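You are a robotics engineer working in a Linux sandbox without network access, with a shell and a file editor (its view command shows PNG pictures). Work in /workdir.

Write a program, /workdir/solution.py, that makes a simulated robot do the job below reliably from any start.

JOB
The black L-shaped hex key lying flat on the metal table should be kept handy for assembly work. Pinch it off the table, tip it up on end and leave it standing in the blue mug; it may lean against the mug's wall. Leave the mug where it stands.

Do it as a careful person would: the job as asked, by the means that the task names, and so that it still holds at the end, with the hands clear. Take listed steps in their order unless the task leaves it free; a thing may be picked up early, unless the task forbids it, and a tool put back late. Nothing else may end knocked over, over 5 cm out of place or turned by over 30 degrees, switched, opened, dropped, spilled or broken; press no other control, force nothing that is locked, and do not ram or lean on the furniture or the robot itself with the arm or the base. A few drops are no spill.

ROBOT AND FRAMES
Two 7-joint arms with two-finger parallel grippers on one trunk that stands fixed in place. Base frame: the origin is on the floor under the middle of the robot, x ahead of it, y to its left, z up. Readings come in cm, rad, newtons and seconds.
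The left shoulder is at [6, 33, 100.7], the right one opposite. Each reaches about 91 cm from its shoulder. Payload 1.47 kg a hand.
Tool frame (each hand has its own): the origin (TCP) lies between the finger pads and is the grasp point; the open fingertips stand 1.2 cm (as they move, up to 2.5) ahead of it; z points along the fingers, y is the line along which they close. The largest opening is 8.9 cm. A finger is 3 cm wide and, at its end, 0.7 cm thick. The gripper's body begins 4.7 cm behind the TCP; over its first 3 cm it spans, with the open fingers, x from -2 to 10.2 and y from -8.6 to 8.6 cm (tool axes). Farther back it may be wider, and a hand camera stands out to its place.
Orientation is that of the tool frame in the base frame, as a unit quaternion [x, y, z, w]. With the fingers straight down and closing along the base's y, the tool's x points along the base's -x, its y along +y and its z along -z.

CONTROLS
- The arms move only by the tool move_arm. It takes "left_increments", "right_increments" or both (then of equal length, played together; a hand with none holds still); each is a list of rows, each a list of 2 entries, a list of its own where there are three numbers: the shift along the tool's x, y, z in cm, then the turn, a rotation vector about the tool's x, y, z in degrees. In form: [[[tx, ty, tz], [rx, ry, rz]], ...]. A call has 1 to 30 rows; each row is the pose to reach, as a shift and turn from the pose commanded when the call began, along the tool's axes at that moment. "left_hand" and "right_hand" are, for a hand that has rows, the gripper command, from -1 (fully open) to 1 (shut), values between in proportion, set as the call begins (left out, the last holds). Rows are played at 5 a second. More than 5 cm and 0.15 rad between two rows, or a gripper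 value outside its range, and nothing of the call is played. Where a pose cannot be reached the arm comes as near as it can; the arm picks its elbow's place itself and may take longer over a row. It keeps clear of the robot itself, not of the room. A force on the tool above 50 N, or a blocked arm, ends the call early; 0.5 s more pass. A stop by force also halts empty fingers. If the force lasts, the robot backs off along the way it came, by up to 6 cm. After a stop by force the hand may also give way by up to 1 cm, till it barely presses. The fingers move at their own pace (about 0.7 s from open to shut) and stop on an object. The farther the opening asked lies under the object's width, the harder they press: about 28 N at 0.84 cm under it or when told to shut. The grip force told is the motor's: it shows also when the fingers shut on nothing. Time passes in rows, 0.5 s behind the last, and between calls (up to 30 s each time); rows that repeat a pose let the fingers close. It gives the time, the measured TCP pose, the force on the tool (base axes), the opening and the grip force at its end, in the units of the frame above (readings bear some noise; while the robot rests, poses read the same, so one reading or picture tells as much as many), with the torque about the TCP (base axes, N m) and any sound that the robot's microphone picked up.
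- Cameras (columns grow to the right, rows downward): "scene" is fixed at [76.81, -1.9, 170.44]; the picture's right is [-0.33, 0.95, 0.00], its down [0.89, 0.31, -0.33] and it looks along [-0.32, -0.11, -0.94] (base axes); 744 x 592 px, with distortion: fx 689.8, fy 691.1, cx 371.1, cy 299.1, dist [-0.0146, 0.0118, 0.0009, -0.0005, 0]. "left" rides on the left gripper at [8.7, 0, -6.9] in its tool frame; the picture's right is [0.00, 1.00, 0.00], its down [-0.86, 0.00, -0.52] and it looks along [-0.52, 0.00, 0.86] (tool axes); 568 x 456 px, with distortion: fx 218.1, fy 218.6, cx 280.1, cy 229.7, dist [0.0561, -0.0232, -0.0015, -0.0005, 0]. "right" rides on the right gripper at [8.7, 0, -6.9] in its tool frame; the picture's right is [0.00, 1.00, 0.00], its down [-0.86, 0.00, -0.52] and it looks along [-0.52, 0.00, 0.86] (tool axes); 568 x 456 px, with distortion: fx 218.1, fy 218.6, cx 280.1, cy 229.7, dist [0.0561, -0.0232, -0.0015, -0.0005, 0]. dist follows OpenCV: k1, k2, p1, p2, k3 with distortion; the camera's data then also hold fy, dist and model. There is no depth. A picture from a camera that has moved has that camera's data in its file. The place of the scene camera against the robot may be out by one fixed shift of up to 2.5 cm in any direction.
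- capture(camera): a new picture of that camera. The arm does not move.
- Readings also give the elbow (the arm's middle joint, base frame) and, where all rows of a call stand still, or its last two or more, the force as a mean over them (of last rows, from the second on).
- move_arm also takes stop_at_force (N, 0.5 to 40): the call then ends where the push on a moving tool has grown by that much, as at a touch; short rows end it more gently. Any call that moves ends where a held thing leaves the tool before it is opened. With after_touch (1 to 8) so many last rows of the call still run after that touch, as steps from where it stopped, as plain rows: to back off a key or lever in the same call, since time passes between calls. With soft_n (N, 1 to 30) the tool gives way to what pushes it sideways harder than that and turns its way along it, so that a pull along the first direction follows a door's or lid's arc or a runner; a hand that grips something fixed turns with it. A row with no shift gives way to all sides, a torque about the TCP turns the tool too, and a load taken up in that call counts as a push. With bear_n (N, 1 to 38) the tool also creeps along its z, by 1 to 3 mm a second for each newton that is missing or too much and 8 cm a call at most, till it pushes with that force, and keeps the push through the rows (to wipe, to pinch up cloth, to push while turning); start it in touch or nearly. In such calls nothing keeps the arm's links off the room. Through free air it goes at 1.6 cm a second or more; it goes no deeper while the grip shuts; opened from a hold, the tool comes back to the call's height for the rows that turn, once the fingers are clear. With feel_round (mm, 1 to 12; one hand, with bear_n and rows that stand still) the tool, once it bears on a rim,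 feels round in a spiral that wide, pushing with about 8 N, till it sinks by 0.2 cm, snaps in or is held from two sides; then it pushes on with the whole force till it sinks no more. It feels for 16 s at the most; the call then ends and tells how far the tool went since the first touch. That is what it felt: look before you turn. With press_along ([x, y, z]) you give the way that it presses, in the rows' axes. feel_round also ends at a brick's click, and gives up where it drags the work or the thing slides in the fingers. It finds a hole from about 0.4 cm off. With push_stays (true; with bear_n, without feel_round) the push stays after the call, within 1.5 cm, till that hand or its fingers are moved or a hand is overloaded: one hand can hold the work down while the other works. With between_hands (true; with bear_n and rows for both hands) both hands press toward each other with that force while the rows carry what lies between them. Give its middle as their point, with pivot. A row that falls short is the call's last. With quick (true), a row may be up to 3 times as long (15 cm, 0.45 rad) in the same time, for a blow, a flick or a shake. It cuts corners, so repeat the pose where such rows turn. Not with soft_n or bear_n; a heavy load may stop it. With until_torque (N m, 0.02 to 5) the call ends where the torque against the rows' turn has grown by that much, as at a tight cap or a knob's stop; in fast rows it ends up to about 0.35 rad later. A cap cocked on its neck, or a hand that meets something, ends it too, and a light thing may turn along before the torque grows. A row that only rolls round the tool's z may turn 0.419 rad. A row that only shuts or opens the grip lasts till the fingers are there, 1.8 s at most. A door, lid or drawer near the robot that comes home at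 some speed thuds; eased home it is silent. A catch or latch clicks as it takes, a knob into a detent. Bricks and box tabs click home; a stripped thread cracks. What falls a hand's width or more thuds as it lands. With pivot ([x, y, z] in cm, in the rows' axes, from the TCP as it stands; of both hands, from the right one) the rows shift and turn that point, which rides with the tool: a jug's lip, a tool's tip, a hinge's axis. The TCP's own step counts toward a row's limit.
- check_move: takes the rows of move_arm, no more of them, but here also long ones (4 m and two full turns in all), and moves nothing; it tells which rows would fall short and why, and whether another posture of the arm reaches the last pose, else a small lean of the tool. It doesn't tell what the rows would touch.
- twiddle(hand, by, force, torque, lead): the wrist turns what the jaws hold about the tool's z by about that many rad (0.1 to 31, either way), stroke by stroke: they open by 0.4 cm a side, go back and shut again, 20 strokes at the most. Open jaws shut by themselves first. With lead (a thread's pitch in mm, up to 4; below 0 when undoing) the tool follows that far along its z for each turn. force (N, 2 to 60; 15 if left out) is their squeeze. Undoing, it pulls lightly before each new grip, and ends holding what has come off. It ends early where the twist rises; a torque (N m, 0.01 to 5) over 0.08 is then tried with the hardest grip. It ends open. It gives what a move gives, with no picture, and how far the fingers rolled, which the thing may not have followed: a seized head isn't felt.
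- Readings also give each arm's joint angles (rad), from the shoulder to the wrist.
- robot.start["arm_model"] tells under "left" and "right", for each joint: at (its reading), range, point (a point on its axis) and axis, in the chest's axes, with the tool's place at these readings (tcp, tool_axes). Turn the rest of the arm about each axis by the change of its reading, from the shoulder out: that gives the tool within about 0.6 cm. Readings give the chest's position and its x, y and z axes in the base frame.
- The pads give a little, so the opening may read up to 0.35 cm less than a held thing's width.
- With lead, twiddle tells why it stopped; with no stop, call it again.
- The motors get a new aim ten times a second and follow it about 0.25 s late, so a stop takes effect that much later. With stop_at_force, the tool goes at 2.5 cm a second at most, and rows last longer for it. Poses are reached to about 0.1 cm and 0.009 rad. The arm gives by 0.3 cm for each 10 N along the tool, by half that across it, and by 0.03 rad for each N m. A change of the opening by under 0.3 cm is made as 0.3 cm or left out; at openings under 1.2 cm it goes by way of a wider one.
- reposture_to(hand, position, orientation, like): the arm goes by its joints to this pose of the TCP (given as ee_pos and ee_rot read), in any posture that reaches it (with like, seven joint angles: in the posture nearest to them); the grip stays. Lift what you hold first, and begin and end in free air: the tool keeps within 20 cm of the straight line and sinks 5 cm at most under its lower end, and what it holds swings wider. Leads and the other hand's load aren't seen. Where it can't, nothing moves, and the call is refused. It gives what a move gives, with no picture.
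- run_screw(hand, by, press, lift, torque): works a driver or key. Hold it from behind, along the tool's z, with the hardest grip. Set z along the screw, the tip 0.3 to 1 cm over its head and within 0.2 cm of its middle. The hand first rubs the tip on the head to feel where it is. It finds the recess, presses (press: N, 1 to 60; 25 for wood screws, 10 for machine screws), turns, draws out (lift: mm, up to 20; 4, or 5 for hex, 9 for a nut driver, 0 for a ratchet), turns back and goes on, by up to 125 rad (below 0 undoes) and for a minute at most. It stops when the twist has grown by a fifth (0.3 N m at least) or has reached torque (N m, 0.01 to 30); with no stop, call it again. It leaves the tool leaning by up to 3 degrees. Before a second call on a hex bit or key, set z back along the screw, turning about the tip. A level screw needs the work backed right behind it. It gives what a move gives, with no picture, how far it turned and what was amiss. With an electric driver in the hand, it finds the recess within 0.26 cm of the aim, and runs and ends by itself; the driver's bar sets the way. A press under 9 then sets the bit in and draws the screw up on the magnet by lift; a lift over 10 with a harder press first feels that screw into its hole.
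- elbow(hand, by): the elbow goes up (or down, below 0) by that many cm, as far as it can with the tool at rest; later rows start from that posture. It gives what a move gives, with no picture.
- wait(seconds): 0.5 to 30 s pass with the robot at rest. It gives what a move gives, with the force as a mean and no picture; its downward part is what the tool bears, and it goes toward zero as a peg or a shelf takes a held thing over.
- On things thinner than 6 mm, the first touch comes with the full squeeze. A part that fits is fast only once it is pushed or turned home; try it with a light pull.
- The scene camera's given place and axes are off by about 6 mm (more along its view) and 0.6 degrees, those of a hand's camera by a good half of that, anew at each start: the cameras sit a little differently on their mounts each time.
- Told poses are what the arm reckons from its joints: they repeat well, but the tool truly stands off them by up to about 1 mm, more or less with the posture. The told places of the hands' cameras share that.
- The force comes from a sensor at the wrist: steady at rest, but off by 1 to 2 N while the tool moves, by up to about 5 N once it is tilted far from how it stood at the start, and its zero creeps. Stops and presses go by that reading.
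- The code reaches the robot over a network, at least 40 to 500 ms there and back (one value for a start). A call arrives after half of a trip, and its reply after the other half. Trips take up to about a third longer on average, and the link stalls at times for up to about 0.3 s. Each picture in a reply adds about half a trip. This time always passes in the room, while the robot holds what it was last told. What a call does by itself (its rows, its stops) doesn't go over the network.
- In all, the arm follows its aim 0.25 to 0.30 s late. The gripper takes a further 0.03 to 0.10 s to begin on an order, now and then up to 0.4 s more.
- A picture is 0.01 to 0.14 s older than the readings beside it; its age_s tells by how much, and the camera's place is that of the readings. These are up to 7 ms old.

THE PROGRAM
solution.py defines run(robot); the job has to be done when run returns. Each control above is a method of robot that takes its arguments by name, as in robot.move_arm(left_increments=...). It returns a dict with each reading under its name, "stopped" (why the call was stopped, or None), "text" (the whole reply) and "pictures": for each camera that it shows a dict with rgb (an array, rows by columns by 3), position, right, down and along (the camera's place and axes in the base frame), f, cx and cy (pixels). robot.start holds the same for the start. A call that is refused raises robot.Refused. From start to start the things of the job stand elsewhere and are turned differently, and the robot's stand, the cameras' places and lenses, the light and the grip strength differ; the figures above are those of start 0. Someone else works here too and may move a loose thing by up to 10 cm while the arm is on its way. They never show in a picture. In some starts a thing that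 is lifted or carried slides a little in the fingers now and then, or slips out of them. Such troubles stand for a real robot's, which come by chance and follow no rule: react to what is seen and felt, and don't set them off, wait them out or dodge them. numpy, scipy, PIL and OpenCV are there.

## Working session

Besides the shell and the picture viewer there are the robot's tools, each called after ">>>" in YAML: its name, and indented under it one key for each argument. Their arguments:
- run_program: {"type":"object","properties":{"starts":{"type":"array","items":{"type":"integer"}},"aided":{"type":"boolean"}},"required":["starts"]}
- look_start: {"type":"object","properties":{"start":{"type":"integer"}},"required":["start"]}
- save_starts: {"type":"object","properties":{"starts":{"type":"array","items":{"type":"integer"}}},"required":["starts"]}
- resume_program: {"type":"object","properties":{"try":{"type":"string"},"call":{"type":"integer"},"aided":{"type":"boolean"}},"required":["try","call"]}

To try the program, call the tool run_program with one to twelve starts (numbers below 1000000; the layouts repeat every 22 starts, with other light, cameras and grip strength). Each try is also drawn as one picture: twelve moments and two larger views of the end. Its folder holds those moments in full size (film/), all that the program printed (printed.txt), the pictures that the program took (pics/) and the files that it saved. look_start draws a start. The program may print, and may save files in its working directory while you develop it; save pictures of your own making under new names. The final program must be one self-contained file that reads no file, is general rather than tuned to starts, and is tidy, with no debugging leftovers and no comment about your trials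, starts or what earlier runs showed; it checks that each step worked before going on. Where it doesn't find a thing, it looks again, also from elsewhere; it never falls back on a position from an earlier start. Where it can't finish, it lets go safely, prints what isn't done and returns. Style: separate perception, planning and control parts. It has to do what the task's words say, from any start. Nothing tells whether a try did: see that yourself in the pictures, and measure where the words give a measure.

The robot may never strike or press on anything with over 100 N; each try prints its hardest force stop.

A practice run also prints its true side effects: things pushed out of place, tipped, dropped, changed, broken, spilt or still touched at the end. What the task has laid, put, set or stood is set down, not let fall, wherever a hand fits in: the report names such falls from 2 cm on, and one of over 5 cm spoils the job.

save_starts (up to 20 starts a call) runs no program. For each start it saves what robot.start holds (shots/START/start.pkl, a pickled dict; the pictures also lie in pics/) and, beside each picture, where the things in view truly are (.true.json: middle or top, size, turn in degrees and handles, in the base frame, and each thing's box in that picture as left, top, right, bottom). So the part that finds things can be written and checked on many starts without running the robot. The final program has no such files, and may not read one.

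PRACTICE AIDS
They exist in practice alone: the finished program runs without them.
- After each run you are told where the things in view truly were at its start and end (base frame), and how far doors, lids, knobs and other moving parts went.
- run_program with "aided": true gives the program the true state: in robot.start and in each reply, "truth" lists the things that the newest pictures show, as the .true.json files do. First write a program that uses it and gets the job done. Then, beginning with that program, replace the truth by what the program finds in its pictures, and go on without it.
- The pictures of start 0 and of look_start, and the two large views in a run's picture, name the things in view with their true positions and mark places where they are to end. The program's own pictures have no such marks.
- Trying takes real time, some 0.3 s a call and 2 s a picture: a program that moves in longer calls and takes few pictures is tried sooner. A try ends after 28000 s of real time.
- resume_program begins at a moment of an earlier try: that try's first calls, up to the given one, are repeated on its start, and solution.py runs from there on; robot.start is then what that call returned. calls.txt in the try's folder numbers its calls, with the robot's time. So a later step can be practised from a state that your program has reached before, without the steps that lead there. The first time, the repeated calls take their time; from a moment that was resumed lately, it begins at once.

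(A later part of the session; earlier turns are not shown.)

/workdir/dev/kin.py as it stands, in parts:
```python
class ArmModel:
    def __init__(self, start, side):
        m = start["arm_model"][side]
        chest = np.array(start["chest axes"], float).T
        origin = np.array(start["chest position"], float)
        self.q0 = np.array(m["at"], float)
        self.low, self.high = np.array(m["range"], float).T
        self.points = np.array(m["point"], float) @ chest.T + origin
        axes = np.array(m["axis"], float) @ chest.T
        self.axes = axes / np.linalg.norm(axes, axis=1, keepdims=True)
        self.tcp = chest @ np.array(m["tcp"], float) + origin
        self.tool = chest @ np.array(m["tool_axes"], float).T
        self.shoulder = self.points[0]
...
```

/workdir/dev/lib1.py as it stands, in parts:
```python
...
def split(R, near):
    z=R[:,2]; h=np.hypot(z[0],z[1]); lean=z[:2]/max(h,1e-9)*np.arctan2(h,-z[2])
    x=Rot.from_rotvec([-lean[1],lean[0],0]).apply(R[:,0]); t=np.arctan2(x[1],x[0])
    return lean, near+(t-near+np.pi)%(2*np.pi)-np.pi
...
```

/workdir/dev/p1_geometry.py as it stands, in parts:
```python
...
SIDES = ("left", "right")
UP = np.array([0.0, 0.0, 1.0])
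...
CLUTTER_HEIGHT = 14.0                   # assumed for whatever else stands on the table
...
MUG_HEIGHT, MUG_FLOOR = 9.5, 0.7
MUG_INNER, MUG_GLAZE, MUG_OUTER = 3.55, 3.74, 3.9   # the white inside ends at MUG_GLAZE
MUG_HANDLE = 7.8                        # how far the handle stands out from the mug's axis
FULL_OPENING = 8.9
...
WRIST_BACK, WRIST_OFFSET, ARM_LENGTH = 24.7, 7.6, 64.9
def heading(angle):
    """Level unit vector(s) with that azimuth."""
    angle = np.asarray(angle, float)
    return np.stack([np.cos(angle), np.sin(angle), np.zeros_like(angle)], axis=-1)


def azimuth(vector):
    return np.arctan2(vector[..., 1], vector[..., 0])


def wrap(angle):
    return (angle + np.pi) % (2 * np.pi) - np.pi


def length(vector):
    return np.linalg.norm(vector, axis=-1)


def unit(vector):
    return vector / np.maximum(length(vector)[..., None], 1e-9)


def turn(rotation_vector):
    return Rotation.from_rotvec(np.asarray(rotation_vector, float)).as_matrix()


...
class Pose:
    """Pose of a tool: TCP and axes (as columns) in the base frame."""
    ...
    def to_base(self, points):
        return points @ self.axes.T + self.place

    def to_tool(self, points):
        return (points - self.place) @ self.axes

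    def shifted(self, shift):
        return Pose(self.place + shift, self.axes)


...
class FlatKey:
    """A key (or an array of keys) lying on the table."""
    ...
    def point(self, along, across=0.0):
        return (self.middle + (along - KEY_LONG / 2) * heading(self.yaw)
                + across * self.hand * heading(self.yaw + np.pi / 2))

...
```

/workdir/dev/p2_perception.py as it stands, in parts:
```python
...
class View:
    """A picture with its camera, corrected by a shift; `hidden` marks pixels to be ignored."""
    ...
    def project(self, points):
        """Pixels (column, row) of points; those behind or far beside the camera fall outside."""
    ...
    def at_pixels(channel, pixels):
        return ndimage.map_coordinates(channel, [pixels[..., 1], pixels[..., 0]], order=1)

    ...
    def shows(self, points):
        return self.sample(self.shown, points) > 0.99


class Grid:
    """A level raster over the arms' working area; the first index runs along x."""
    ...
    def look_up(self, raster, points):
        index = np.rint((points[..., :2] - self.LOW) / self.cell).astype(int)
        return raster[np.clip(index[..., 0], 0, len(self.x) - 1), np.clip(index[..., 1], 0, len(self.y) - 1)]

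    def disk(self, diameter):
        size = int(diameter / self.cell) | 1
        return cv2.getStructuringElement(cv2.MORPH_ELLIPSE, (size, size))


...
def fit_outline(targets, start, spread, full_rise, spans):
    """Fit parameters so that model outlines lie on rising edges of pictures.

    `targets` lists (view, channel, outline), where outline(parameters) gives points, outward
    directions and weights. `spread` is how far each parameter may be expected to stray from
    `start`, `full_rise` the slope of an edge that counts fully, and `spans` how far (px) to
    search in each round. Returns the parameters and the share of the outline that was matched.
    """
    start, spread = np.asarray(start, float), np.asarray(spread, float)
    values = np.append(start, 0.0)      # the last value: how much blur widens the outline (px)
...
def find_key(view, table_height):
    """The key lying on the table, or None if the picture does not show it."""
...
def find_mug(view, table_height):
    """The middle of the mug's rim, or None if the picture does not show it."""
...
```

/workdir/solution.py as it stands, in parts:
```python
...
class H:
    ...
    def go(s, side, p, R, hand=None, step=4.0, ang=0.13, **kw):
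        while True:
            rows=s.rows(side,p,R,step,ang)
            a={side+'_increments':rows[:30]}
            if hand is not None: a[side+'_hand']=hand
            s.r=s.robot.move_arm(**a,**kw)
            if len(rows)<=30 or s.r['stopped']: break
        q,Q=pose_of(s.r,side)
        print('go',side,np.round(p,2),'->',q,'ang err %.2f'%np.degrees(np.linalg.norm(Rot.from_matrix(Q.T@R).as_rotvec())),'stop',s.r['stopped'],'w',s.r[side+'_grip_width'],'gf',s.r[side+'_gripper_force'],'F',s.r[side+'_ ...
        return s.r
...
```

View /tmp/a.png

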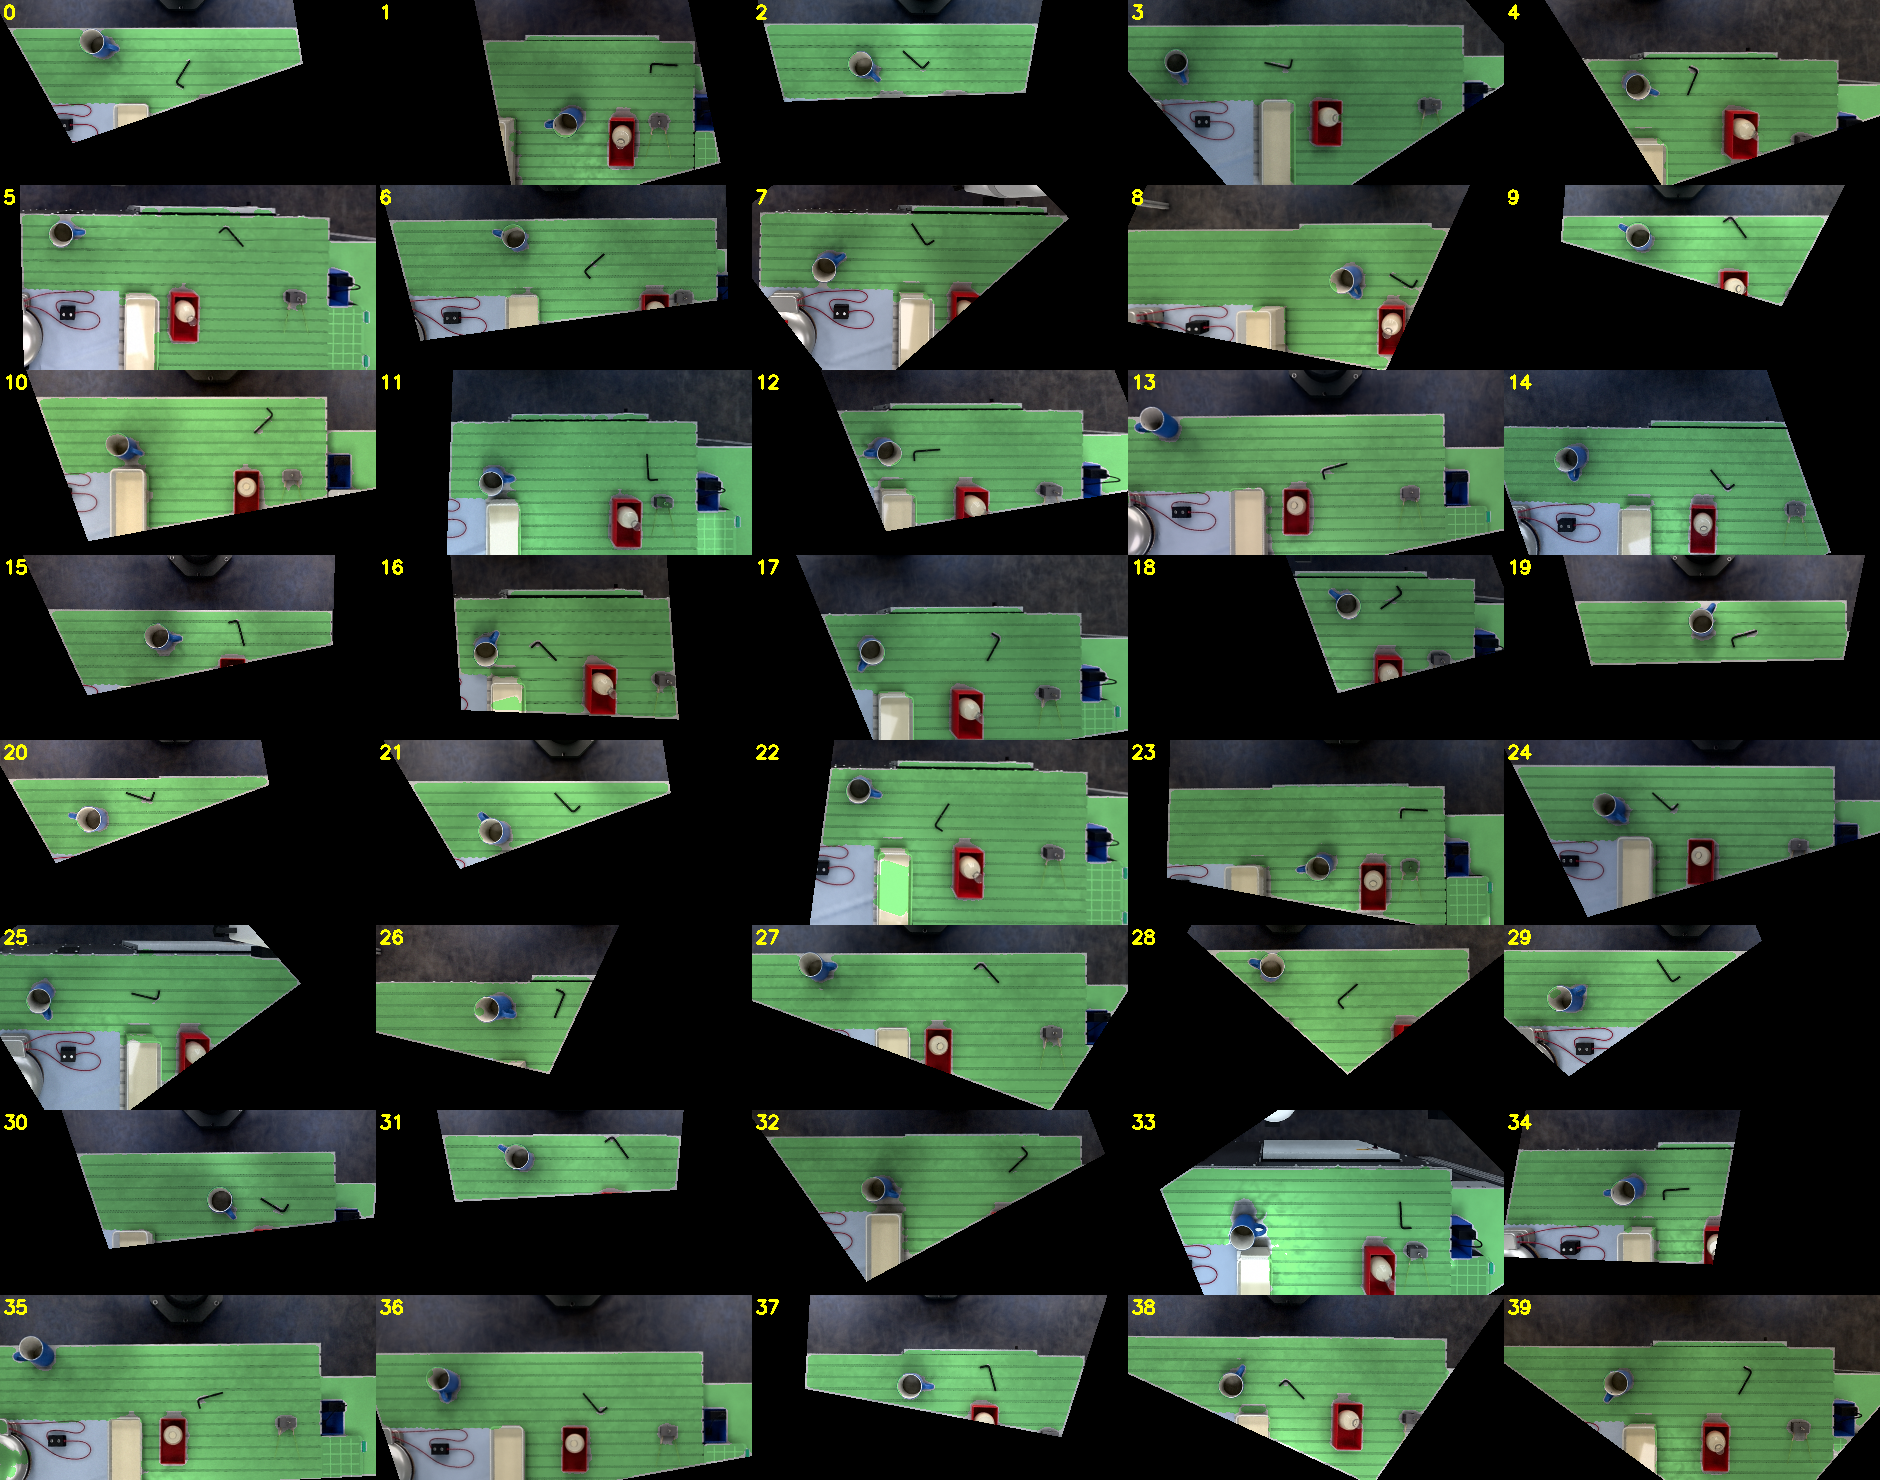

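```bash
cd /workdir/dev && cat > p2b_table.py <<'E'
# ---- the table -----------------------------------------------------------------------

class Tabletop:
    """What one picture tells about the table: where it is bare and where things stand."""

    def __init__(self, view, key, rim):
        self.grid = grid = Grid(0.35)
        cells = grid.points(key.middle[2] - KEY_RADIUS)
        pixels, shown = view.project(cells), view.shows(cells)
        bare = self._bare(view, pixels, shown, key)

        # The mug is accounted for by itself, so what it hides is neither bare nor cluttered.
        ring = rim + (MUG_HANDLE + 1.0) * heading(np.linspace(0, 2 * np.pi, 16))
        hull = cv2.convexHull(view.project(np.vstack([ring, ring - MUG_HEIGHT * UP])).astype(np.int32))
        mug = view.at_pixels(cv2.fillConvexPoly(np.zeros_like(view.light), hull, 1.0), pixels) > 0

        # The edge that faces the robot; only the stretch from key to mug is trusted to be table.
        low, high = sorted([key.middle[1], rim[1]])
        stretch = (grid.y > low - 12.0) & (grid.y < high + 7.0)
        rows = stretch & bare.any(axis=0)
        front = np.percentile(grid.x[bare.argmax(axis=0)[rows]], 60) if rows.any() else key.middle[0]
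        behind = (grid.x > min(front, key.middle[0], rim[0]))[:, None]
        well_behind = (grid.x > min(front, key.middle[0], rim[0]) + 3.0)[:, None]

        self._room = ndimage.distance_transform_edt(bare & behind & stretch) * grid.cell
        self._to_things = ndimage.distance_transform_edt(bare | mug | ~well_behind | ~shown) * grid.cell
        self._to_unseen = ndimage.distance_transform_edt(shown | ~well_behind) * grid.cell
        self.shift = np.zeros(3)        # from the picture's places to the true ones

    def _bare(self, view, pixels, shown, key):
        """Cells of even colour that hang together with the table around the key."""
        grid = self.grid
        colours = np.stack([view.at_pixels(cv2.GaussianBlur(view.rgb[..., i], (0, 0), 1.0), pixels)
                            for i in range(3)], axis=-1)
        colours = cv2.morphologyEx(colours, cv2.MORPH_CLOSE, grid.disk(1.8))    # wipes out slots and key
        level = np.log(cv2.GaussianBlur(colours, (0, 0), 0.7) + 10.0)
        around = np.array([key.point(u, v) for u in range(10) for v in (-1.5, 1.5)])
        against = level - np.median(grid.look_up(level, around), axis=0)
        steep = cv2.morphologyEx(level.mean(axis=-1), cv2.MORPH_GRADIENT, grid.disk(1.2))
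        plain = shown & (np.ptp(against, axis=-1) < 0.1) & (against.mean(axis=-1) > -0.55) & (steep < 0.16)
        labels, _ = ndimage.label(cv2.morphologyEx(plain.astype(np.uint8), cv2.MORPH_OPEN, grid.disk(2.5)))
        seeds = grid.look_up(labels, around)
        bare = np.isin(labels, seeds[seeds > 0]).astype(np.uint8)
        return cv2.morphologyEx(bare, cv2.MORPH_CLOSE, grid.disk(2.5)) > 0

    def room(self, points):
        """How far the bare table reaches around each point."""
        return self.grid.look_up(self._room, points - self.shift)

    def distance_to_clutter(self, points):
        """Level distance to the nearest thing; what the picture leaves out counts as a bit farther."""
        points = points - self.shift
        return np.minimum(self.grid.look_up(self._to_things, points), self.grid.look_up(self._to_unseen, points) + 3.0)

    def avoid(self, point):
        """Take note that the table is not bare at this point."""
        self._room = np.minimum(self._room, length((self.grid.points(0.0) + self.shift - point)[..., :2]))


E
cat > p3_planning.py <<'E'
# ======================================================================================
# Planning
# ======================================================================================

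@dataclass
class World:
    """What is known at the moment."""
    shoulders: dict
    table_height: float = TABLE_HEIGHT
    table: Tabletop = None
    key: FlatKey = None
    rim: np.ndarray = None      # middle of the mug's rim


# Balls (x, y, z, radius; tool frame) that enclose the hand, its camera and the wrist.
HAND_BALLS = np.array([
    [0, 0, 1.0, 2.3], [0, 0, -1.5, 2.9], [0, 4.2, -4.3, 2.2], [0, -4.2, -4.3, 2.2],
    [0, 2, -7.5, 3.6], [0, -2, -7.5, 3.6], [0, 0, -12, 5.3], [-4.4, 0, -11.3, 3.0],
    [9, 0, -8.4, 3.2], [0, 0, -17.5, 5.5], [0, 0, -25, 9.0]])

RELEASE_OPENING = 1.7


def finger_edges(opening):
    """Points along the outer edges of both fingers and their links (tool frame)."""
    lines = [((-1.6, 0.7, 2.55), (1.6, 0.7, 2.55))]
    for x in (-1, 1):
        lines += [((1.6 * x, 0.7, 2.55), (1.6 * x, 0.7, -2.3)), ((0.75 * x, 1.5, 1.2), (0.75 * x, 1.5, -2.0)),
                  ((1.3 * x, 2.0, -2.0), (1.3 * x, 5.0, -3.7)), ((2.0 * x, 0.0, -4.7), (2.0 * x, 4.0, -4.7))]
    finger = np.vstack([np.linspace(a, b, 12) for a, b in lines]) + [0.0, opening / 2, 0.0]
    return np.vstack([finger, finger * [1, -1, 1]])


def leaning_axes(camera_side, pitch):
    """Tool axes with the camera toward an azimuth and the fingers pitched that way from straight down."""
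    level = heading(camera_side)
    x, z = np.cos(pitch) * level + np.sin(pitch) * UP, np.sin(pitch) * level - np.cos(pitch) * UP
    return np.stack([x, np.cross(z, x), z], axis=-1)


def lean_and_twist(axes):
    """Split tool axes into a swing from straight down (a level vector) and the camera's azimuth before it."""
    z = axes[:, 2]
    lean = unit(z * [1, 1, 0]) * np.arctan2(np.hypot(z[0], z[1]), -z[2])
    return lean, azimuth(turn(np.cross(UP, lean)) @ axes[:, 0])


def swung_axes(lean, twist):
    return turn(np.cross(lean, UP)) @ leaning_axes(twist, 0.0)


def slack(shoulder, pose):
    """How much of the arm's length is left over at a pose (or an array of poses)."""
    z = pose.axes[..., 2]
    to_shoulder = shoulder - (pose.place - WRIST_BACK * z)
    along = (to_shoulder * z).sum(axis=-1)
    return ARM_LENGTH - np.hypot(along, length(to_shoulder - along[..., None] * z) - WRIST_OFFSET)


def within_reach(shoulder, pose, spare=1.5):
    """The pose, drawn toward the shoulder on the level if the arm would be too stretched."""
    for _ in range(60):
        if slack(shoulder, pose) >= spare:
            break
        pose = pose.shifted(0.25 * unit((shoulder - pose.place) * [1, 1, 0]))
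    return pose


def clearances(world, pose, balls=HAND_BALLS):
    """Least gaps from the balls to the mug and to the other things, for a pose or an array of them."""
    middles = pose.place[..., None, :] + np.einsum("...ij,nj->...ni", pose.axes, balls[:, :3])
    height = middles[..., 2] - world.table_height

    def gap(level_distance, top):
        return (np.hypot(np.maximum(level_distance, 0), np.maximum(height - top, 0)) - balls[:, 3]).min(axis=-1)

    from_axis = length((middles - world.rim)[..., :2])
    to_mug = np.minimum(gap(from_axis - MUG_OUTER, MUG_HEIGHT), gap(from_axis - MUG_HANDLE, MUG_HEIGHT - 1.0) + 1.5)
    return to_mug, gap(world.table.distance_to_clutter(middles), CLUTTER_HEIGHT)


def shortfall(value, wanted, least=-np.inf):
    """Cost of a value below what is wanted: 1 at zero, and infinite below the least that will do."""
    return np.where(value < least, np.inf, (np.maximum(wanted - value, 0.0) / wanted) ** 2)


# ---- pinching the key off the table ----------------------------------------------------

@dataclass(frozen=True)
class Pinch:
    """A way to hold a lying key: the hand leans along one leg and has it in the pads' lower corners."""
    side: str
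    along: float        # where those corners touch the table, in the key's frame
    across: float
    facing: float       # of the camera's side, from the long arm toward the short leg
    pitch: float

    @property
    def at_tip(self):
        return self.along < KEY_LONG / 3

    def pose(self, key):
        axes = leaning_axes(key.yaw + key.hand * self.facing, self.pitch)
        return Pose(key.point(self.along, self.across) - KEY_RADIUS * UP - axes @ PAD_CORNER, axes)

    def key_in_hand(self, hand):
        """The key's frame in the tool frame while it is held like this."""
        key = FlatKey(np.zeros(3), 0.0, hand)
        tool, lying = self.pose(key), key.pose()
        return Pose(tool.to_tool(lying.place), tool.axes.T @ lying.axes)

    def cost(self, world, key):
        shoulder, pose = world.shoulders[self.side], self.pose(key)
        to_mug, to_clutter = clearances(world, pose)
        wrist_turn = abs(wrap(key.yaw + key.hand * self.facing - azimuth(pose.place - shoulder)))
        return (8 * shortfall(slack(shoulder, pose), 5.0, 1.0) + 8 * shortfall(to_mug, 4.0, 0.3)
                + 4 * shortfall(to_clutter, 3.0) + shortfall(np.pi - wrist_turn, 1.2, 0.3)
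                + ((self.pitch - np.radians(33)) / np.radians(25)) ** 2 + (0.7 if self.across else 0.0))


TIP_PINCHES = [Pinch(side, along, 0.0, 0.0, pitch) for side in SIDES for along in (1.1, 1.6, 2.1)
               for pitch in np.radians([25, 30, 35, 40, 45])]
CARRYING_PINCHES = (
    [Pinch(side, along, 0.0, facing, pitch) for side in SIDES for along, facing in ((5.3, 0.0), (6.3, np.pi))
     for pitch in np.radians([15, 25, 35, 45])]
    + [Pinch(side, KEY_LONG, 2.1, facing, pitch) for side in SIDES for facing in (np.pi / 2, -np.pi / 2)
       for pitch in np.radians([30, 40, 50])])


# ---- standing it in the mug ------------------------------------------------------------

@dataclass(frozen=True)
class Insertion:
    gate: Pose          # of the tool with the key's foot just above the rim
    seated: Pose        # with the foot on the mug's floor
    cost: float


def stance(held, top, foot):
    """Tool pose that stands the held key on the floor, leaning away from the hand.

    It is given about the middle of the rim, with x pointing from the hand to the far wall. `top` and
    `foot` tell how far beyond the mug's axis the two ends of the long arm are. Also returns the gaps
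    that the fingers and the key's foot leave to the mug.
    """
    long_arm = held.axes[:, 0]
    toe_side = np.sign(held.axes[1, 1])
    beside = unit(np.array([0.0, 1.0, 0.0]) - long_arm * long_arm[1])
    in_tool = np.column_stack([long_arm, beside, np.cross(long_arm, beside)])

    heel = np.array([foot, -1.1 * toe_side, 0.0])
    tip = np.array([top, -0.25 * toe_side, np.sqrt(KEY_LONG ** 2 - (top - foot) ** 2)])
    down = unit(heel - tip)
    beside = unit(np.array([0.0, 1.0, 0.0]) - down * down[1])
    axes = np.column_stack([down, beside, np.cross(down, beside)]) @ in_tool.T
    pose = Pose(heel - axes @ held.to_base(np.array([KEY_LONG, 0.0, 0.0])), axes)
    key = pose.to_base(held.to_base(KEY_AXIS))
    pose = pose.shifted((MUG_FLOOR - MUG_HEIGHT + KEY_RADIUS - key[:, 2].min()) * UP)

    fingers = pose.to_base(finger_edges(RELEASE_OPENING))
    inward, above = MUG_INNER - length(fingers[:, :2]), fingers[:, 2]
    finger_gap = np.where((inward > 0) & (above > 0), np.hypot(inward, above), np.maximum(inward, above)).min()
    return pose, finger_gap, MUG_INNER - KEY_RADIUS - length(key[-12:, :2]).max()


def plan_insertion(world, side, held):
    """The best way for this arm to stand the key, held so, in the mug; None if there is none."""
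    shoulder, best = world.shoulders[side], None
    swings = np.radians([sign * angle for angle in (12, 20, 30, 45, 60, 80) for sign in (1, -1)])
    frames = Rotation.from_euler("z", azimuth(world.rim - shoulder) + swings).as_matrix()
    heel = held.to_base(np.array([KEY_LONG, 0.0, 0.0]))
    for top in (1.8, 2.2, 2.6):
        for foot in (-0.6, 0.0, 0.6, 1.2):
            local, finger_gap, foot_gap = stance(held, top, foot)
            seated = Pose(world.rim + frames @ local.place, frames @ local.axes)
            cost = (6 * shortfall(finger_gap, 0.8, -0.1) + 6 * shortfall(foot_gap, 1.0, 0.3)
                    + ((top - foot - 2.0) / 2.0) ** 2 + ((abs(swings) - 0.6) / 1.0) ** 2
                    + 8 * shortfall(slack(shoulder, seated), 4.0, 0.5)
                    + 2 * shortfall(clearances(world, seated, HAND_BALLS[2:])[1], 3.0))
            for uprighting in np.radians([0, 8, 16]):       # brings the wrist nearer at the gate
                axes = turn([0.0, -uprighting, 0.0]) @ local.axes
                place = local.to_base(heel) - axes @ heel + (MUG_HEIGHT - MUG_FLOOR + 1.6) * UP
                gate = Pose(world.rim + frames @ place, frames @ axes)
                total = cost + 8 * shortfall(slack(shoulder, gate), 3.0, 0.5) + 2 * uprighting
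                i = total.argmin()
                if total[i] < (best.cost if best else np.inf):
                    best = Insertion(Pose(gate.place[i], gate.axes[i]), Pose(seated.place[i], seated.axes[i]), total[i])
    return best


# ---- the order of steps ----------------------------------------------------------------

class Planner:
    """Chooses the pinch, and where to lay the key down first if that leads to a better one."""
    LAYING_DOWN = 5.0       # cost of each time

    def __init__(self, world, shunned=()):
        self.world, self.hand = world, world.key.hand
        self.carrying = [pinch for pinch in CARRYING_PINCHES if pinch not in shunned]
        self.finishing = {}
        for pinch in TIP_PINCHES:
            insertion = pinch not in shunned and plan_insertion(world, pinch.side, pinch.key_in_hand(self.hand))
            if insertion:
                self.finishing[pinch] = insertion.cost + 1.5 * (2.1 - pinch.along) ** 2

        # Candidate spots, and what it costs from each to get the job done.
        places = Grid(2.5).points(world.table_height + KEY_RADIUS).reshape(-1, 3)
        places = places[world.table.room(places) > 3.0]
        yaws = np.radians(np.arange(-180, 180, 15))
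        self.spots = FlatKey(np.repeat(places, len(yaws), axis=0), np.tile(yaws, len(places)), self.hand)
        ends = [self.spots.point(*end) for end in ((0.0, 0.0), (KEY_LONG, 0.0), (KEY_LONG, KEY_SHORT))]
        self.spot_cost = (
            10 * shortfall(np.min([world.table.room(end) for end in ends], axis=0), 8.0, 2.5)
            + 10 * shortfall(np.min([length((end - world.rim)[:, :2]) for end in ends], axis=0), 18.0, 10.0))
        self.holding = {pinch: pinch.cost(world, self.spots) for pinch in self.carrying}
        direct = np.full(len(self.spot_cost), np.inf)
        for pinch, cost in self.finishing.items():
            direct = np.minimum(direct, cost + pinch.cost(world, self.spots))
        self.to_go = direct
        for cost in self.holding.values():
            onward = np.min(cost + self.spot_cost + direct, initial=np.inf)
            self.to_go = np.minimum(self.to_go, cost + self.LAYING_DOWN + onward)

    def best_spot(self, pinch, start):
        """Where to lay down a key that is held so, and the cost from there on; no spot if none will do."""
        holding = self.holding[pinch] if pinch in self.holding else pinch.cost(self.world, self.spots)
        cost = holding + self.spot_cost + self.to_go + 0.02 * length(self.spots.middle - start)
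        if not np.isfinite(cost).any():
            return None, np.inf
        i = cost.argmin()
        return FlatKey(self.spots.middle[i], self.spots.yaw[i], self.hand), cost[i]

    def best_pinch(self, favourite=None):
        """The pinch to take next (None if there is none); it stays with a favourite that is about as good."""
        key = self.world.key
        onward = {pinch: self.LAYING_DOWN + self.best_spot(pinch, key.middle)[1] for pinch in self.carrying}
        costs = {pinch: cost + pinch.cost(self.world, key) - (1.5 if pinch == favourite else 0.0)
                 for pinch, cost in {**onward, **self.finishing}.items()}
        pinch = min(costs, key=costs.get, default=None)
        return pinch if pinch and np.isfinite(costs[pinch]) else None


# ---- paths -----------------------------------------------------------------------------

def eased(count):
    """Shares of the way after each of so many rows, starting and ending gently."""
    share = np.arange(1, count + 1) / count
    return share - 0.6 * np.sin(2 * np.pi * share) / (2 * np.pi)


def straight_path(start, goal, step):
    """Poses from start to goal along a line, about `step` apart."""
    shift, rotation = goal.place - start.place, Rotation.from_matrix(goal.axes @ start.axes.T).as_rotvec()
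    count = int(max(length(shift) / step, length(rotation) / min(0.08, 0.04 * step))) + 1
    return [Pose(start.place + share * shift, turn(share * rotation) @ start.axes)
            for share in np.arange(1, count + 1) / count]


def sweeping_path(shoulder, start, goal):
    """Poses from start to goal that turn the wrist the way which keeps its last joint in range."""
    ends = []
    for pose in (start, goal):
        lean, twist = lean_and_twist(pose.axes)
        outward = azimuth(pose.place - shoulder)
        ends.append(np.concatenate([pose.place, lean, [outward + wrap(twist - outward)]]))
    change = ends[1] - ends[0]
    count = int(max(length(change[:3]) / 2.4, (length(change[3:6]) + abs(change[6])) / 0.085)) + 1
    spare = min(1.5, slack(shoulder, start), slack(shoulder, goal)) - 0.01
    rows = ends[0] + eased(count)[:, None] * change
    return [within_reach(shoulder, Pose(row[:3], swung_axes(row[3:6], row[6])), spare) for row in rows]


def route(world, side, start, goal, held=None):
    """Poses from start to goal, by way of the lowest level that passes over the things between."""
    shoulder, balls = world.shoulders[side], HAND_BALLS
    if held is not None:
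        balls = np.vstack([balls, np.insert(held.to_base(KEY_AXIS[::4]), 3, 0.8, axis=1)])

    def gap(poses):
        poses = Pose(np.array([pose.place for pose in poses]), np.array([pose.axes for pose in poses]))
        lowest = poses.place[:, 2] + (poses.axes[:, 2] @ balls[:, :3].T - balls[:, 3]).min(axis=1)
        over_table = (lowest - world.table_height).min()
        return over_table if world.table is None else min(over_table, np.min(clearances(world, poses, balls)))

    low = min(start.place[2], goal.place[2])
    for level in low + np.arange(0.0, 25.0, 3.0):
        over_start, over_goal = (
            pose if pose.place[2] >= level else within_reach(shoulder, pose.shifted((level - pose.place[2]) * UP))
            for pose in (start, goal))
        middle = sweeping_path(shoulder, over_start, over_goal)
        if gap(middle) > 2.0:
            break
    rise = [] if over_start is start else straight_path(start, over_start, 2.0)
    sink = [] if over_goal is goal else straight_path(over_goal, goal, 1.5)
    return rise + middle + sink


E
cat > /tmp/t3.py <<'E'
import pickle,json,time,sys
for f in 'p1_geometry p2_perception p2b_table p3_planning'.split(): exec(open(f'/workdir/dev/{f}.py').read())
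np.set_printoptions(precision=1,suppress=True,linewidth=150)
SH={'left':np.array([6,33,100.7]),'right':np.array([6,-33,100.7])}
def ps(p): return '%s(%.1f,%.1f,f%.0f,p%.0f)'%(p.side[0],p.along,p.across,np.degrees(p.facing),np.degrees(p.pitch))
for i in range(int(sys.argv[1]),int(sys.argv[2])):
    s=pickle.load(open(f'/workdir/shots/{i}/start.pkl','rb'))
    t=json.load(open(f'/workdir/shots/{i}/pics/000_scene.true.json'))['things']
    m=[x for x in t if x['name']=='mug' and 'top' in x][0]
    v=View(s['pictures']['scene']); w=World(SH); w.key=find_key(v,85); w.rim=find_mug(v,85); w.table=Tabletop(v,w.key,w.rim)
    sh=np.array(m['top'])+[0,0,8.8]-w.rim; w.table.shift=sh; w.rim=w.rim+sh; w.key=replace(w.key,middle=w.key.middle+sh)
    t0=time.time(); out=''
    for n in range(4):
        P=Planner(w); p=P.best_pinch()
        if p is None: out+=' NONE'; break
        po=p.pose(w.key); c=clearances(w,po)
        out+=' %s sl%.1f cl%.0f/%.0f'%(ps(p),slack(SH[p.side],po),c[0],c[1])
        if p.at_tip:
            I=plan_insertion(w,p.side,p.key_in_hand(1)); z=I.seated.axes[:,2]
            out+=' => c%.1f sl%.1f/%.1f th2 %.0f sw%.0f'%(I.cost,slack(SH[p.side],I.seated),slack(SH[p.side],I.gate),np.degrees(np.arccos(-z[2])),np.degrees(wrap(azimuth(z)-azimuth(w.rim-SH[p.side])))); break
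        w.key,_=P.best_spot(p,w.key.middle); out+=' ->%s y%.0f sl%.1f rm%.0f|'%(w.key.middle[:2],np.degrees(w.key.yaw),slack(SH[p.side],p.pose(w.key)),w.table.room(w.key.middle))
    print(i,out,'t%.1f'%(time.time()-t0))
E
python3 /tmp/t3.py 0 22
```

```text
0  r(1.6,0.0,f0,p45) sl8.4 cl20/9 => c0.3 sl24.4/20.1 th2 31 sw37 t0.5
1  l(6.3,0.0,f180,p35) sl9.1 cl16/7 ->[67.5 20. ] y-105 sl7.8 rm9| l(1.1,0.0,f0,p35) sl5.5 cl18/4 => c5.0 sl2.1/3.5 th2 49 sw-8 t1.3
2  r(2.1,0.0,f0,p40) sl21.5 cl2/9 => c1.3 sl15.6/12.0 th2 30 sw37 t0.5
3  r(1.6,0.0,f0,p45) sl13.9 cl6/8 => c0.3 sl16.0/12.4 th2 31 sw37 t0.4
4  r(9.2,2.1,f-90,p50) sl15.5 cl3/-2 ->[77.5 -2.5] y60 sl1.0 rm8| r(1.1,0.0,f0,p25) sl4.3 cl1/2 => c3.5 sl16.5/13.8 th2 45 sw33 t0.8
5  l(6.3,0.0,f180,p35) sl19.9 cl37/19 ->[67.5 10. ] y75 sl5.9 rm12| r(1.6,0.0,f0,p45) sl11.3 cl20/9 => c0.3 sl24.4/20.1 th2 31 sw37 t1.6
6  l(1.6,0.0,f0,p45) sl20.8 cl21/12 => c0.3 sl7.4/4.3 th2 31 sw37 t0.5
7  r(1.6,0.0,f0,p45) sl29.8 cl19/20 => c0.3 sl13.8/10.4 th2 31 sw37 t0.4
8  l(1.1,0.0,f0,p25) sl4.6 cl1/2 => c3.5 sl11.1/8.7 th2 45 sw33 t0.5
9  l(1.6,0.0,f0,p35) sl3.5 cl25/2 => c1.5 sl6.5/3.7 th2 35 sw35 t0.4
10  l(6.3,0.0,f180,p35) sl24.2 cl39/6 ->[67.5 20. ] y75 sl6.1 rm11| r(1.6,0.0,f0,p45) sl6.6 cl11/10 => c0.3 sl12.4/9.0 th2 31 sw37 t1.5
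11  l(5.3,0.0,f0,p35) sl9.9 cl41/6 ->[75.  17.5] y45 sl7.5 rm12| r(1.6,0.0,f0,p45) sl5.7 cl24/14 => c0.7 sl3.7/4.5 th2 31 sw-23 t1.5
12  l(1.1,0.0,f0,p35) sl2.6 cl9/5 => c3.2 sl2.1/3.6 th2 45 sw-8 t0.3
13  l(5.3,0.0,f0,p45) sl4.4 cl50/-1 ->[ 72.5 -12.5] y-45 sl6.9 rm12| r(1.6,0.0,f0,p45) sl9.7 cl32/8 => c0.3 sl19.8/15.9 th2 31 sw37 t1.4
14  r(1.6,0.0,f0,p45) sl2.0 cl24/5 => c0.3 sl11.2/7.9 th2 31 sw37 t0.5
15  l(9.2,2.1,f90,p40) sl13.2 cl16/6 ->[72.5 12.5] y-90 sl13.1 rm7| l(1.6,0.0,f0,p40) sl5.7 cl16/2 => c1.6 sl5.1/2.8 th2 40 sw-7 t0.6
16  r(6.3,0.0,f180,p35) sl9.2 cl6/-2 ->[ 65. -10.] y-75 sl8.3 rm5| r(2.1,0.0,f0,p40) sl3.8 cl15/7 => c1.3 sl10.7/7.6 th2 30 sw-23 t0.7
17  l(9.2,2.1,f-90,p30) sl6.7 cl23/14 ->[77.5 12.5] y45 sl6.6 rm13| r(1.6,0.0,f0,p45) sl6.2 cl15/11 => c0.3 sl9.3/6.1 th2 31 sw37 t1.0
18  l(9.2,2.1,f-90,p30) sl27.5 cl6/14 ->[65. 25.] y-15 sl4.3 rm8| l(1.6,0.0,f0,p45) sl31.7 cl5/13 => c0.3 sl18.5/14.7 th2 31 sw37 t0.8
19  l(1.6,0.0,f0,p45) sl12.0 cl9/-3 => c0.3 sl12.1/8.7 th2 31 sw37 t0.3
20  r(2.1,0.0,f0,p40) sl17.6 cl1/9 => c1.3 sl12.2/8.9 th2 30 sw37 t0.3
21  r(1.6,0.0,f0,p45) sl20.2 cl11/9 => c0.3 sl8.2/5.0 th2 31 sw37 t0.3
```

```bash
cd /workdir/dev && python3 - <<'E'
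import re
s=open('p2b_table.py').read()
a=s.index("        # The edge that faces the robot"); b=s.index("        self._to_things")
s=s[:a]+'''        # The table begins at a straight edge that faces the robot, and ends where that edge ends.
        rows = bare.any(axis=0) & (abs(grid.y - key.middle[1]) < abs(rim[1] - key.middle[1]) + 10.0)
        front = np.percentile(grid.x[bare.argmax(axis=0)[rows]], 60) if rows.any() else np.inf
        front = min(front, key.middle[0], rim[0])
        behind, well_behind = (grid.x > front)[:, None], (grid.x > front + 3.0)[:, None]
        along_edge = ((bare | mug) & behind & ~well_behind).any(axis=0) | (abs(grid.y - key.middle[1]) < 5.0)
        stretches, _ = ndimage.label(along_edge)
        stretch = stretches == stretches[abs(grid.y - key.middle[1]).argmin()]

        self._room = ndimage.distance_transform_edt(bare & behind & stretch) * grid.cell
'''+s[b:]
s=s.replace('''        colours = cv2.morphologyEx(colours, cv2.MORPH_CLOSE, grid.disk(1.8))    # wipes out slots and key
        level = np.log(cv2.GaussianBlur(colours, (0, 0), 0.7) + 10.0)
''','''        even = cv2.morphologyEx(colours, cv2.MORPH_CLOSE, grid.disk(1.8))       # wipes out slots and key
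        black = (colours.max(axis=-1) < 0.5 * even.max(axis=-1)) & (length(grid.points(key.middle[2]) - key.middle) > 7)
        level = np.log(cv2.GaussianBlur(even, (0, 0), 0.7) + 10.0)
''').replace('''        plain = shown & (np.ptp(against, axis=-1) < 0.1) & (against.mean(axis=-1) > -0.55) & (steep < 0.16)
''','''        plain = (shown & ~black & (steep < 0.16)
                 & (np.ptp(against, axis=-1) < 0.1) & (against.mean(axis=-1) > -0.55))
''')
open('p2b_table.py','w').write(s)
s=open('p3_planning.py').read()
s=s.replace("[0, 0, -17.5, 5.5], [0, 0, -25, 9.0]])","[0, 0, -17.5, 5.5], [0, 0, -24.7, 6.0]])\nFOREARM_RADIUS = 6.0")
a=s.index("def slack("); b=s.index("def within_reach")
s=s[:a]+'''def wrist_place(shoulder, pose):
    """Where the forearm ends when the arm is least stretched, for a pose or an array of poses."""
    z = pose.axes[..., 2]
    on_axis = pose.place - WRIST_BACK * z
    to_shoulder = shoulder - on_axis
    return on_axis + WRIST_OFFSET * unit(to_shoulder - (to_shoulder * z).sum(axis=-1, keepdims=True) * z)


def slack(shoulder, pose):
    """How much of the arm's length is left over."""
    return ARM_LENGTH - length(wrist_place(shoulder, pose) - shoulder)


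'''+s[b:]
a=s.index("def clearances("); b=s.index("def shortfall")
s=s[:a]+'''def clearances(world, side, pose, balls=HAND_BALLS):
    """Least gaps from hand and forearm to the mug, the other things and the table."""
    wrist = wrist_place(world.shoulders[side], pose)
    forearm = np.stack([wrist, wrist + 9.0 * unit(world.shoulders[side] - wrist)], axis=-2)
    hand = pose.place[..., None, :] + np.einsum("...ij,nj->...ni", pose.axes, balls[:, :3])
    middles, radii = np.concatenate([hand, forearm], axis=-2), np.append(balls[:, 3], [FOREARM_RADIUS] * 2)
    height = middles[..., 2] - world.table_height

    def gap(level_distance, top):
        return (np.hypot(np.maximum(level_distance, 0), np.maximum(height - top, 0)) - radii).min(axis=-1)

    if world.table is None:
        return (gap(0.0, CLUTTER_HEIGHT),) * 3
    from_axis = length((middles - world.rim)[..., :2])
    to_mug = np.minimum(gap(from_axis - MUG_OUTER, MUG_HEIGHT), gap(from_axis - MUG_HANDLE, MUG_HEIGHT - 1.0) + 1.0)
    return to_mug, gap(world.table.distance_to_clutter(middles), CLUTTER_HEIGHT), gap(0.0, 0.0)


'''+s[b:]
s=s.replace("to_mug, to_clutter = clearances(world, pose)","to_mug, to_clutter, _ = clearances(world, self.side, pose)")
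s=s.replace("clearances(world, seated, HAND_BALLS[2:])","clearances(world, side, seated, HAND_BALLS[2:])")
a=s.index("    def gap(poses):"); b=s.index("    low = min(")
s=s[:a]+s[b:]
s=s.replace("        if gap(middle) > 2.0:","        poses = Pose(np.array([pose.place for pose in middle]), np.array([pose.axes for pose in middle]))\n        if np.min(clearances(world, side, poses, balls)) > 2.0:")
open('p3_planning.py','w').write(s)
E
sed -i 's/clearances(w,po)/clearances(w,p.side,po)/' /tmp/t3.py; python3 /tmp/t3.py 0 22
cat > p4_control.py <<'E'
# ======================================================================================
# Control
# ======================================================================================

class Setback(Exception):
    """A step did not work; the job goes on from a fresh look at the table."""


class Arm:
    """Moves one arm and its fingers and keeps its latest readings."""
    ROWS_PER_CALL = 24

    def __init__(self, robot, side):
        self.robot, self.side, self.readings = robot, side, robot.start
        model = robot.start["arm_model"][side]
        chest = np.array(robot.start["chest axes"], float).T
        self.shoulder = np.array(robot.start["chest position"], float) + chest @ model["point"][0]
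        self._first_sense = np.sign(model["axis"][0][2])
        self._last_sense = -np.sign(np.dot(model["axis"][6], model["tool_axes"][2]))
        self.commanded = self.pose

    @property
    def pose(self):
        return Pose(np.array(self.readings[self.side + "_ee_pos"], float),
                    Rotation.from_quat(self.readings[self.side + "_ee_rot"]).as_matrix())

    @property
    def opening(self):
        return self.readings[self.side + "_grip_width"]

    @property
    def holds_key(self):
        return 0.35 < self.opening < 1.0

    def is_at(self, pose, distance=0.6, angle=0.03):
        now = self.pose
        return (length(now.place - pose.place) < distance
                and Rotation.from_matrix(now.axes.T @ pose.axes).magnitude() < angle)

    def _rows(self, poses):
        start = self.commanded
        return {self.side + "_increments": [
            [start.to_tool(pose.place).tolist(),
             Rotation.from_matrix(start.axes.T @ pose.axes).as_rotvec(degrees=True).tolist()] for pose in poses]}

    def _play(self, poses, **options):
        """One call of the robot. Returns whether it ran to its last row."""
        self.readings = self.robot.move_arm(**self._rows(poses), **options)
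        arrived = not self.readings["stopped"] and self.is_at(poses[-1], 1.0, 0.05)
        self.commanded = poses[-1] if arrived and self.is_at(poses[-1], 0.4, 0.015) else self.pose
        return arrived

    def can_follow(self, poses):
        """Asks the robot whether it can follow a path from the posture that it is in."""
        picked = np.unique(np.linspace(0, len(poses) - 1, 30).round().astype(int))
        return "every row is in reach" in self.robot.check_move(**self._rows([poses[i] for i in picked]))["text"]

    def follow(self, poses, holding=False):
        """Follow a path through free air; with `holding`, make sure that the key stays in the fingers."""
        for part in np.array_split(np.arange(len(poses)), -(-len(poses) // self.ROWS_PER_CALL)):
            arrived = self._play([poses[i] for i in part])
            if holding and not self.holds_key:
                raise Setback("the key has left the fingers")
            if not arrived:
                raise Setback(f"the {self.side} arm did not get through: {self.readings['stopped']}")

    def move_straight(self, goal, step=1.5, holding=False):
        self.follow(straight_path(self.commanded, goal, step), holding)

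    def feel_toward(self, goal, force, step):
        """Go straight toward a pose until the tool meets that force. Returns whether it did."""
        poses = straight_path(self.commanded, goal, step)
        for first in range(0, len(poses), self.ROWS_PER_CALL):
            if not self._play(poses[first:first + self.ROWS_PER_CALL], stop_at_force=force):
                if not self.readings["stopped"]:
                    raise Setback(f"the {self.side} arm fell short")
                return True
        return False

    def set_opening(self, opening):
        self._play([self.commanded] * 4, **{self.side + "_hand": 1.0 - 2.0 * opening / FULL_OPENING})

    def take_posture(self, pose):
        """Go to a pose by the joints, in an elbow-up posture with room in every joint. Returns whether it did."""
        outward = azimuth(pose.place - self.shoulder)
        twist = wrap(lean_and_twist(pose.axes)[1] - outward)
        like = [self._first_sense * outward, 0.4, 0.0, 1.5, 0.0, 0.9, self._last_sense * twist]
        try:
            self.readings = self.robot.reposture_to(
                hand=self.side, position=pose.place.tolist(),
                orientation=Rotation.from_matrix(pose.axes).as_quat().tolist(), like=[float(angle) for angle in like])
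        except self.robot.Refused:
            return False
        self.commanded = self.pose
        return self.is_at(pose, 1.5, 0.1)


E
cat > e3.py <<'E'
import pickle
def rest_pose(arm):
    out=np.radians(35)*np.sign(arm.shoulder[1])
    return Pose(arm.shoulder+40*heading(out)+15*UP, leaning_axes(out-np.sign(out)*0.9,0.0))
def run(robot):
    arms={s:Arm(robot,s) for s in SIDES}
    w=World({s:a.shoulder for s,a in arms.items()})
    v=View(robot.start['pictures']['scene']); w.key=find_key(v,85); w.rim=find_mug(v,85); w.table=Tabletop(v,w.key,w.rim)
    for s in SIDES:
        print(s,arms[s].take_posture(rest_pose(arms[s])),arms[s].readings['stopped'],arms[s].readings[s+'_joint angles'],arms[s].readings['time'])
    D=[]
    for s in SIDES:
        a=arms[s]; out=azimuth(w.key.middle-a.shoulder)
        for k,(tw,h,lean) in enumerate([(0,13,35),(1.6,15,25),(-1.6,15,25),(0,12,35)]):
            ax=swung_axes(np.radians(lean)*heading(out),out+tw)
            g=within_reach(a.shoulder,Pose(w.key.middle+h*UP-ax[:,2]*3-heading(out)*5,ax))
            path=route(w,s,a.commanded,g); ok=a.can_follow(path)
            a.follow(path)
            for op in ([8.9] if k<3 else [8.9,4.5,2.4,0.7]):
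                if k==3: a.set_opening(op)
                r=robot.capture(camera=s)
                D.append(dict(side=s,pic=r['pictures'][s],pose=(a.pose.place,a.pose.axes),w=a.opening,truth=robot.start['truth']))
            print(s,ok,a.readings[s+'_joint angles'])
        a.follow(route(w,s,a.commanded,rest_pose(a)))
    pickle.dump(D,open('cal.pkl','wb'))
E
cat p1_geometry.py p2_perception.py p2b_table.py p3_planning.py p4_control.py e3.py > ../solution.py
```

```text
0  r(1.6,0.0,f0,p45) sl8.4 cl19/9 => c0.3 sl24.4/20.1 th2 31 sw37 t0.9
1  l(6.3,0.0,f180,p35) sl9.1 cl18/7 ->[67.5 25. ] y-105 sl9.9 rm9| l(1.1,0.0,f0,p35) sl4.9 cl21/3 => c5.0 sl2.1/3.5 th2 49 sw-8 t2.0
2  r(2.1,0.0,f0,p40) sl21.5 cl1/9 => c1.3 sl15.6/12.0 th2 30 sw37 t0.9
3  r(1.6,0.0,f0,p45) sl13.9 cl9/8 => c0.3 sl16.0/12.4 th2 31 sw37 t1.4
4  l(6.3,0.0,f180,p35) sl12.4 cl10/-2 ->[70.  27.5] y-90 sl4.2 rm5| l(1.1,0.0,f0,p35) sl6.7 cl40/4 => c4.2 sl1.7/3.2 th2 45 sw-8 t1.8
5  l(6.3,0.0,f180,p35) sl19.9 cl40/19 ->[67.5 17.5] y75 sl6.2 rm11| r(1.6,0.0,f0,p45) sl7.9 cl25/12 => c0.3 sl24.4/20.1 th2 31 sw37 t2.9
6  l(1.6,0.0,f0,p45) sl20.8 cl20/12 => c0.3 sl7.4/4.3 th2 31 sw37 t1.4
7  r(1.6,0.0,f0,p45) sl29.8 cl19/20 => c0.3 sl13.8/10.4 th2 31 sw37 t0.9
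8  l(1.1,0.0,f0,p25) sl4.6 cl1/2 => c3.5 sl11.1/8.7 th2 45 sw33 t1.5
9  l(1.6,0.0,f0,p35) sl3.5 cl25/2 => c1.5 sl6.5/3.7 th2 35 sw35 t0.6
10  l(6.3,0.0,f180,p35) sl24.2 cl38/8 ->[65. 25.] y75 sl8.0 rm9| r(1.6,0.0,f0,p45) sl5.8 cl18/10 => c0.3 sl12.4/9.0 th2 31 sw37 t2.5
11  l(5.3,0.0,f0,p35) sl9.9 cl41/6 ->[77.5 15. ] y30 sl7.1 rm12| r(1.6,0.0,f0,p45) sl5.3 cl26/13 => c0.7 sl3.7/4.5 th2 31 sw-23 t2.2
12  l(1.1,0.0,f0,p35) sl2.6 cl8/5 => c3.2 sl2.1/3.6 th2 45 sw-8 t1.1
13  l(5.3,0.0,f0,p45) sl4.4 cl50/-1 ->[75.  12.5] y15 sl13.4 rm8| r(1.6,0.0,f0,p45) sl7.8 cl40/6 => c0.3 sl19.8/15.9 th2 31 sw37 t3.3
14  r(1.6,0.0,f0,p45) sl2.0 cl25/5 => c0.3 sl11.2/7.9 th2 31 sw37 t1.2
15  l(9.2,2.1,f90,p40) sl13.2 cl15/6 ->[72.5 12.5] y-90 sl13.1 rm7| l(1.6,0.0,f0,p45) sl5.8 cl16/2 => c1.2 sl3.5/4.9 th2 35 sw-6 t1.4
16  r(6.3,0.0,f180,p35) sl9.2 cl5/-2 ->[67.5  5. ] y-90 sl6.7 rm8| l(5.3,0.0,f0,p35) sl8.9 cl23/6 ->[70. 10.] y60 sl5.1 rm10| r(1.6,0.0,f0,p45) sl12.2 cl18/8 => c0.3 sl11.2/8.0 th2 31 sw-23 t2.3
17  l(9.2,2.1,f-90,p30) sl6.7 cl26/14 ->[77.5 15. ] y45 sl6.9 rm12| r(1.6,0.0,f0,p45) sl4.9 cl18/11 => c0.3 sl9.3/6.1 th2 31 sw37 t2.0
18  l(6.3,0.0,f180,p35) sl23.7 cl8/12 ->[65.  37.5] y75 sl5.1 rm10| l(1.6,0.0,f0,p45) sl16.4 cl3/10 => c0.3 sl18.5/14.7 th2 31 sw37 t1.4
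19  l(1.6,0.0,f0,p45) sl12.0 cl8/-3 => c0.3 sl12.1/8.7 th2 31 sw37 t0.7
20  r(2.1,0.0,f0,p40) sl17.6 cl0/9 => c1.3 sl12.2/8.9 th2 30 sw37 t0.4
21  r(1.6,0.0,f0,p45) sl20.2 cl10/9 => c0.3 sl8.2/5.0 th2 31 sw37 t0.5
```

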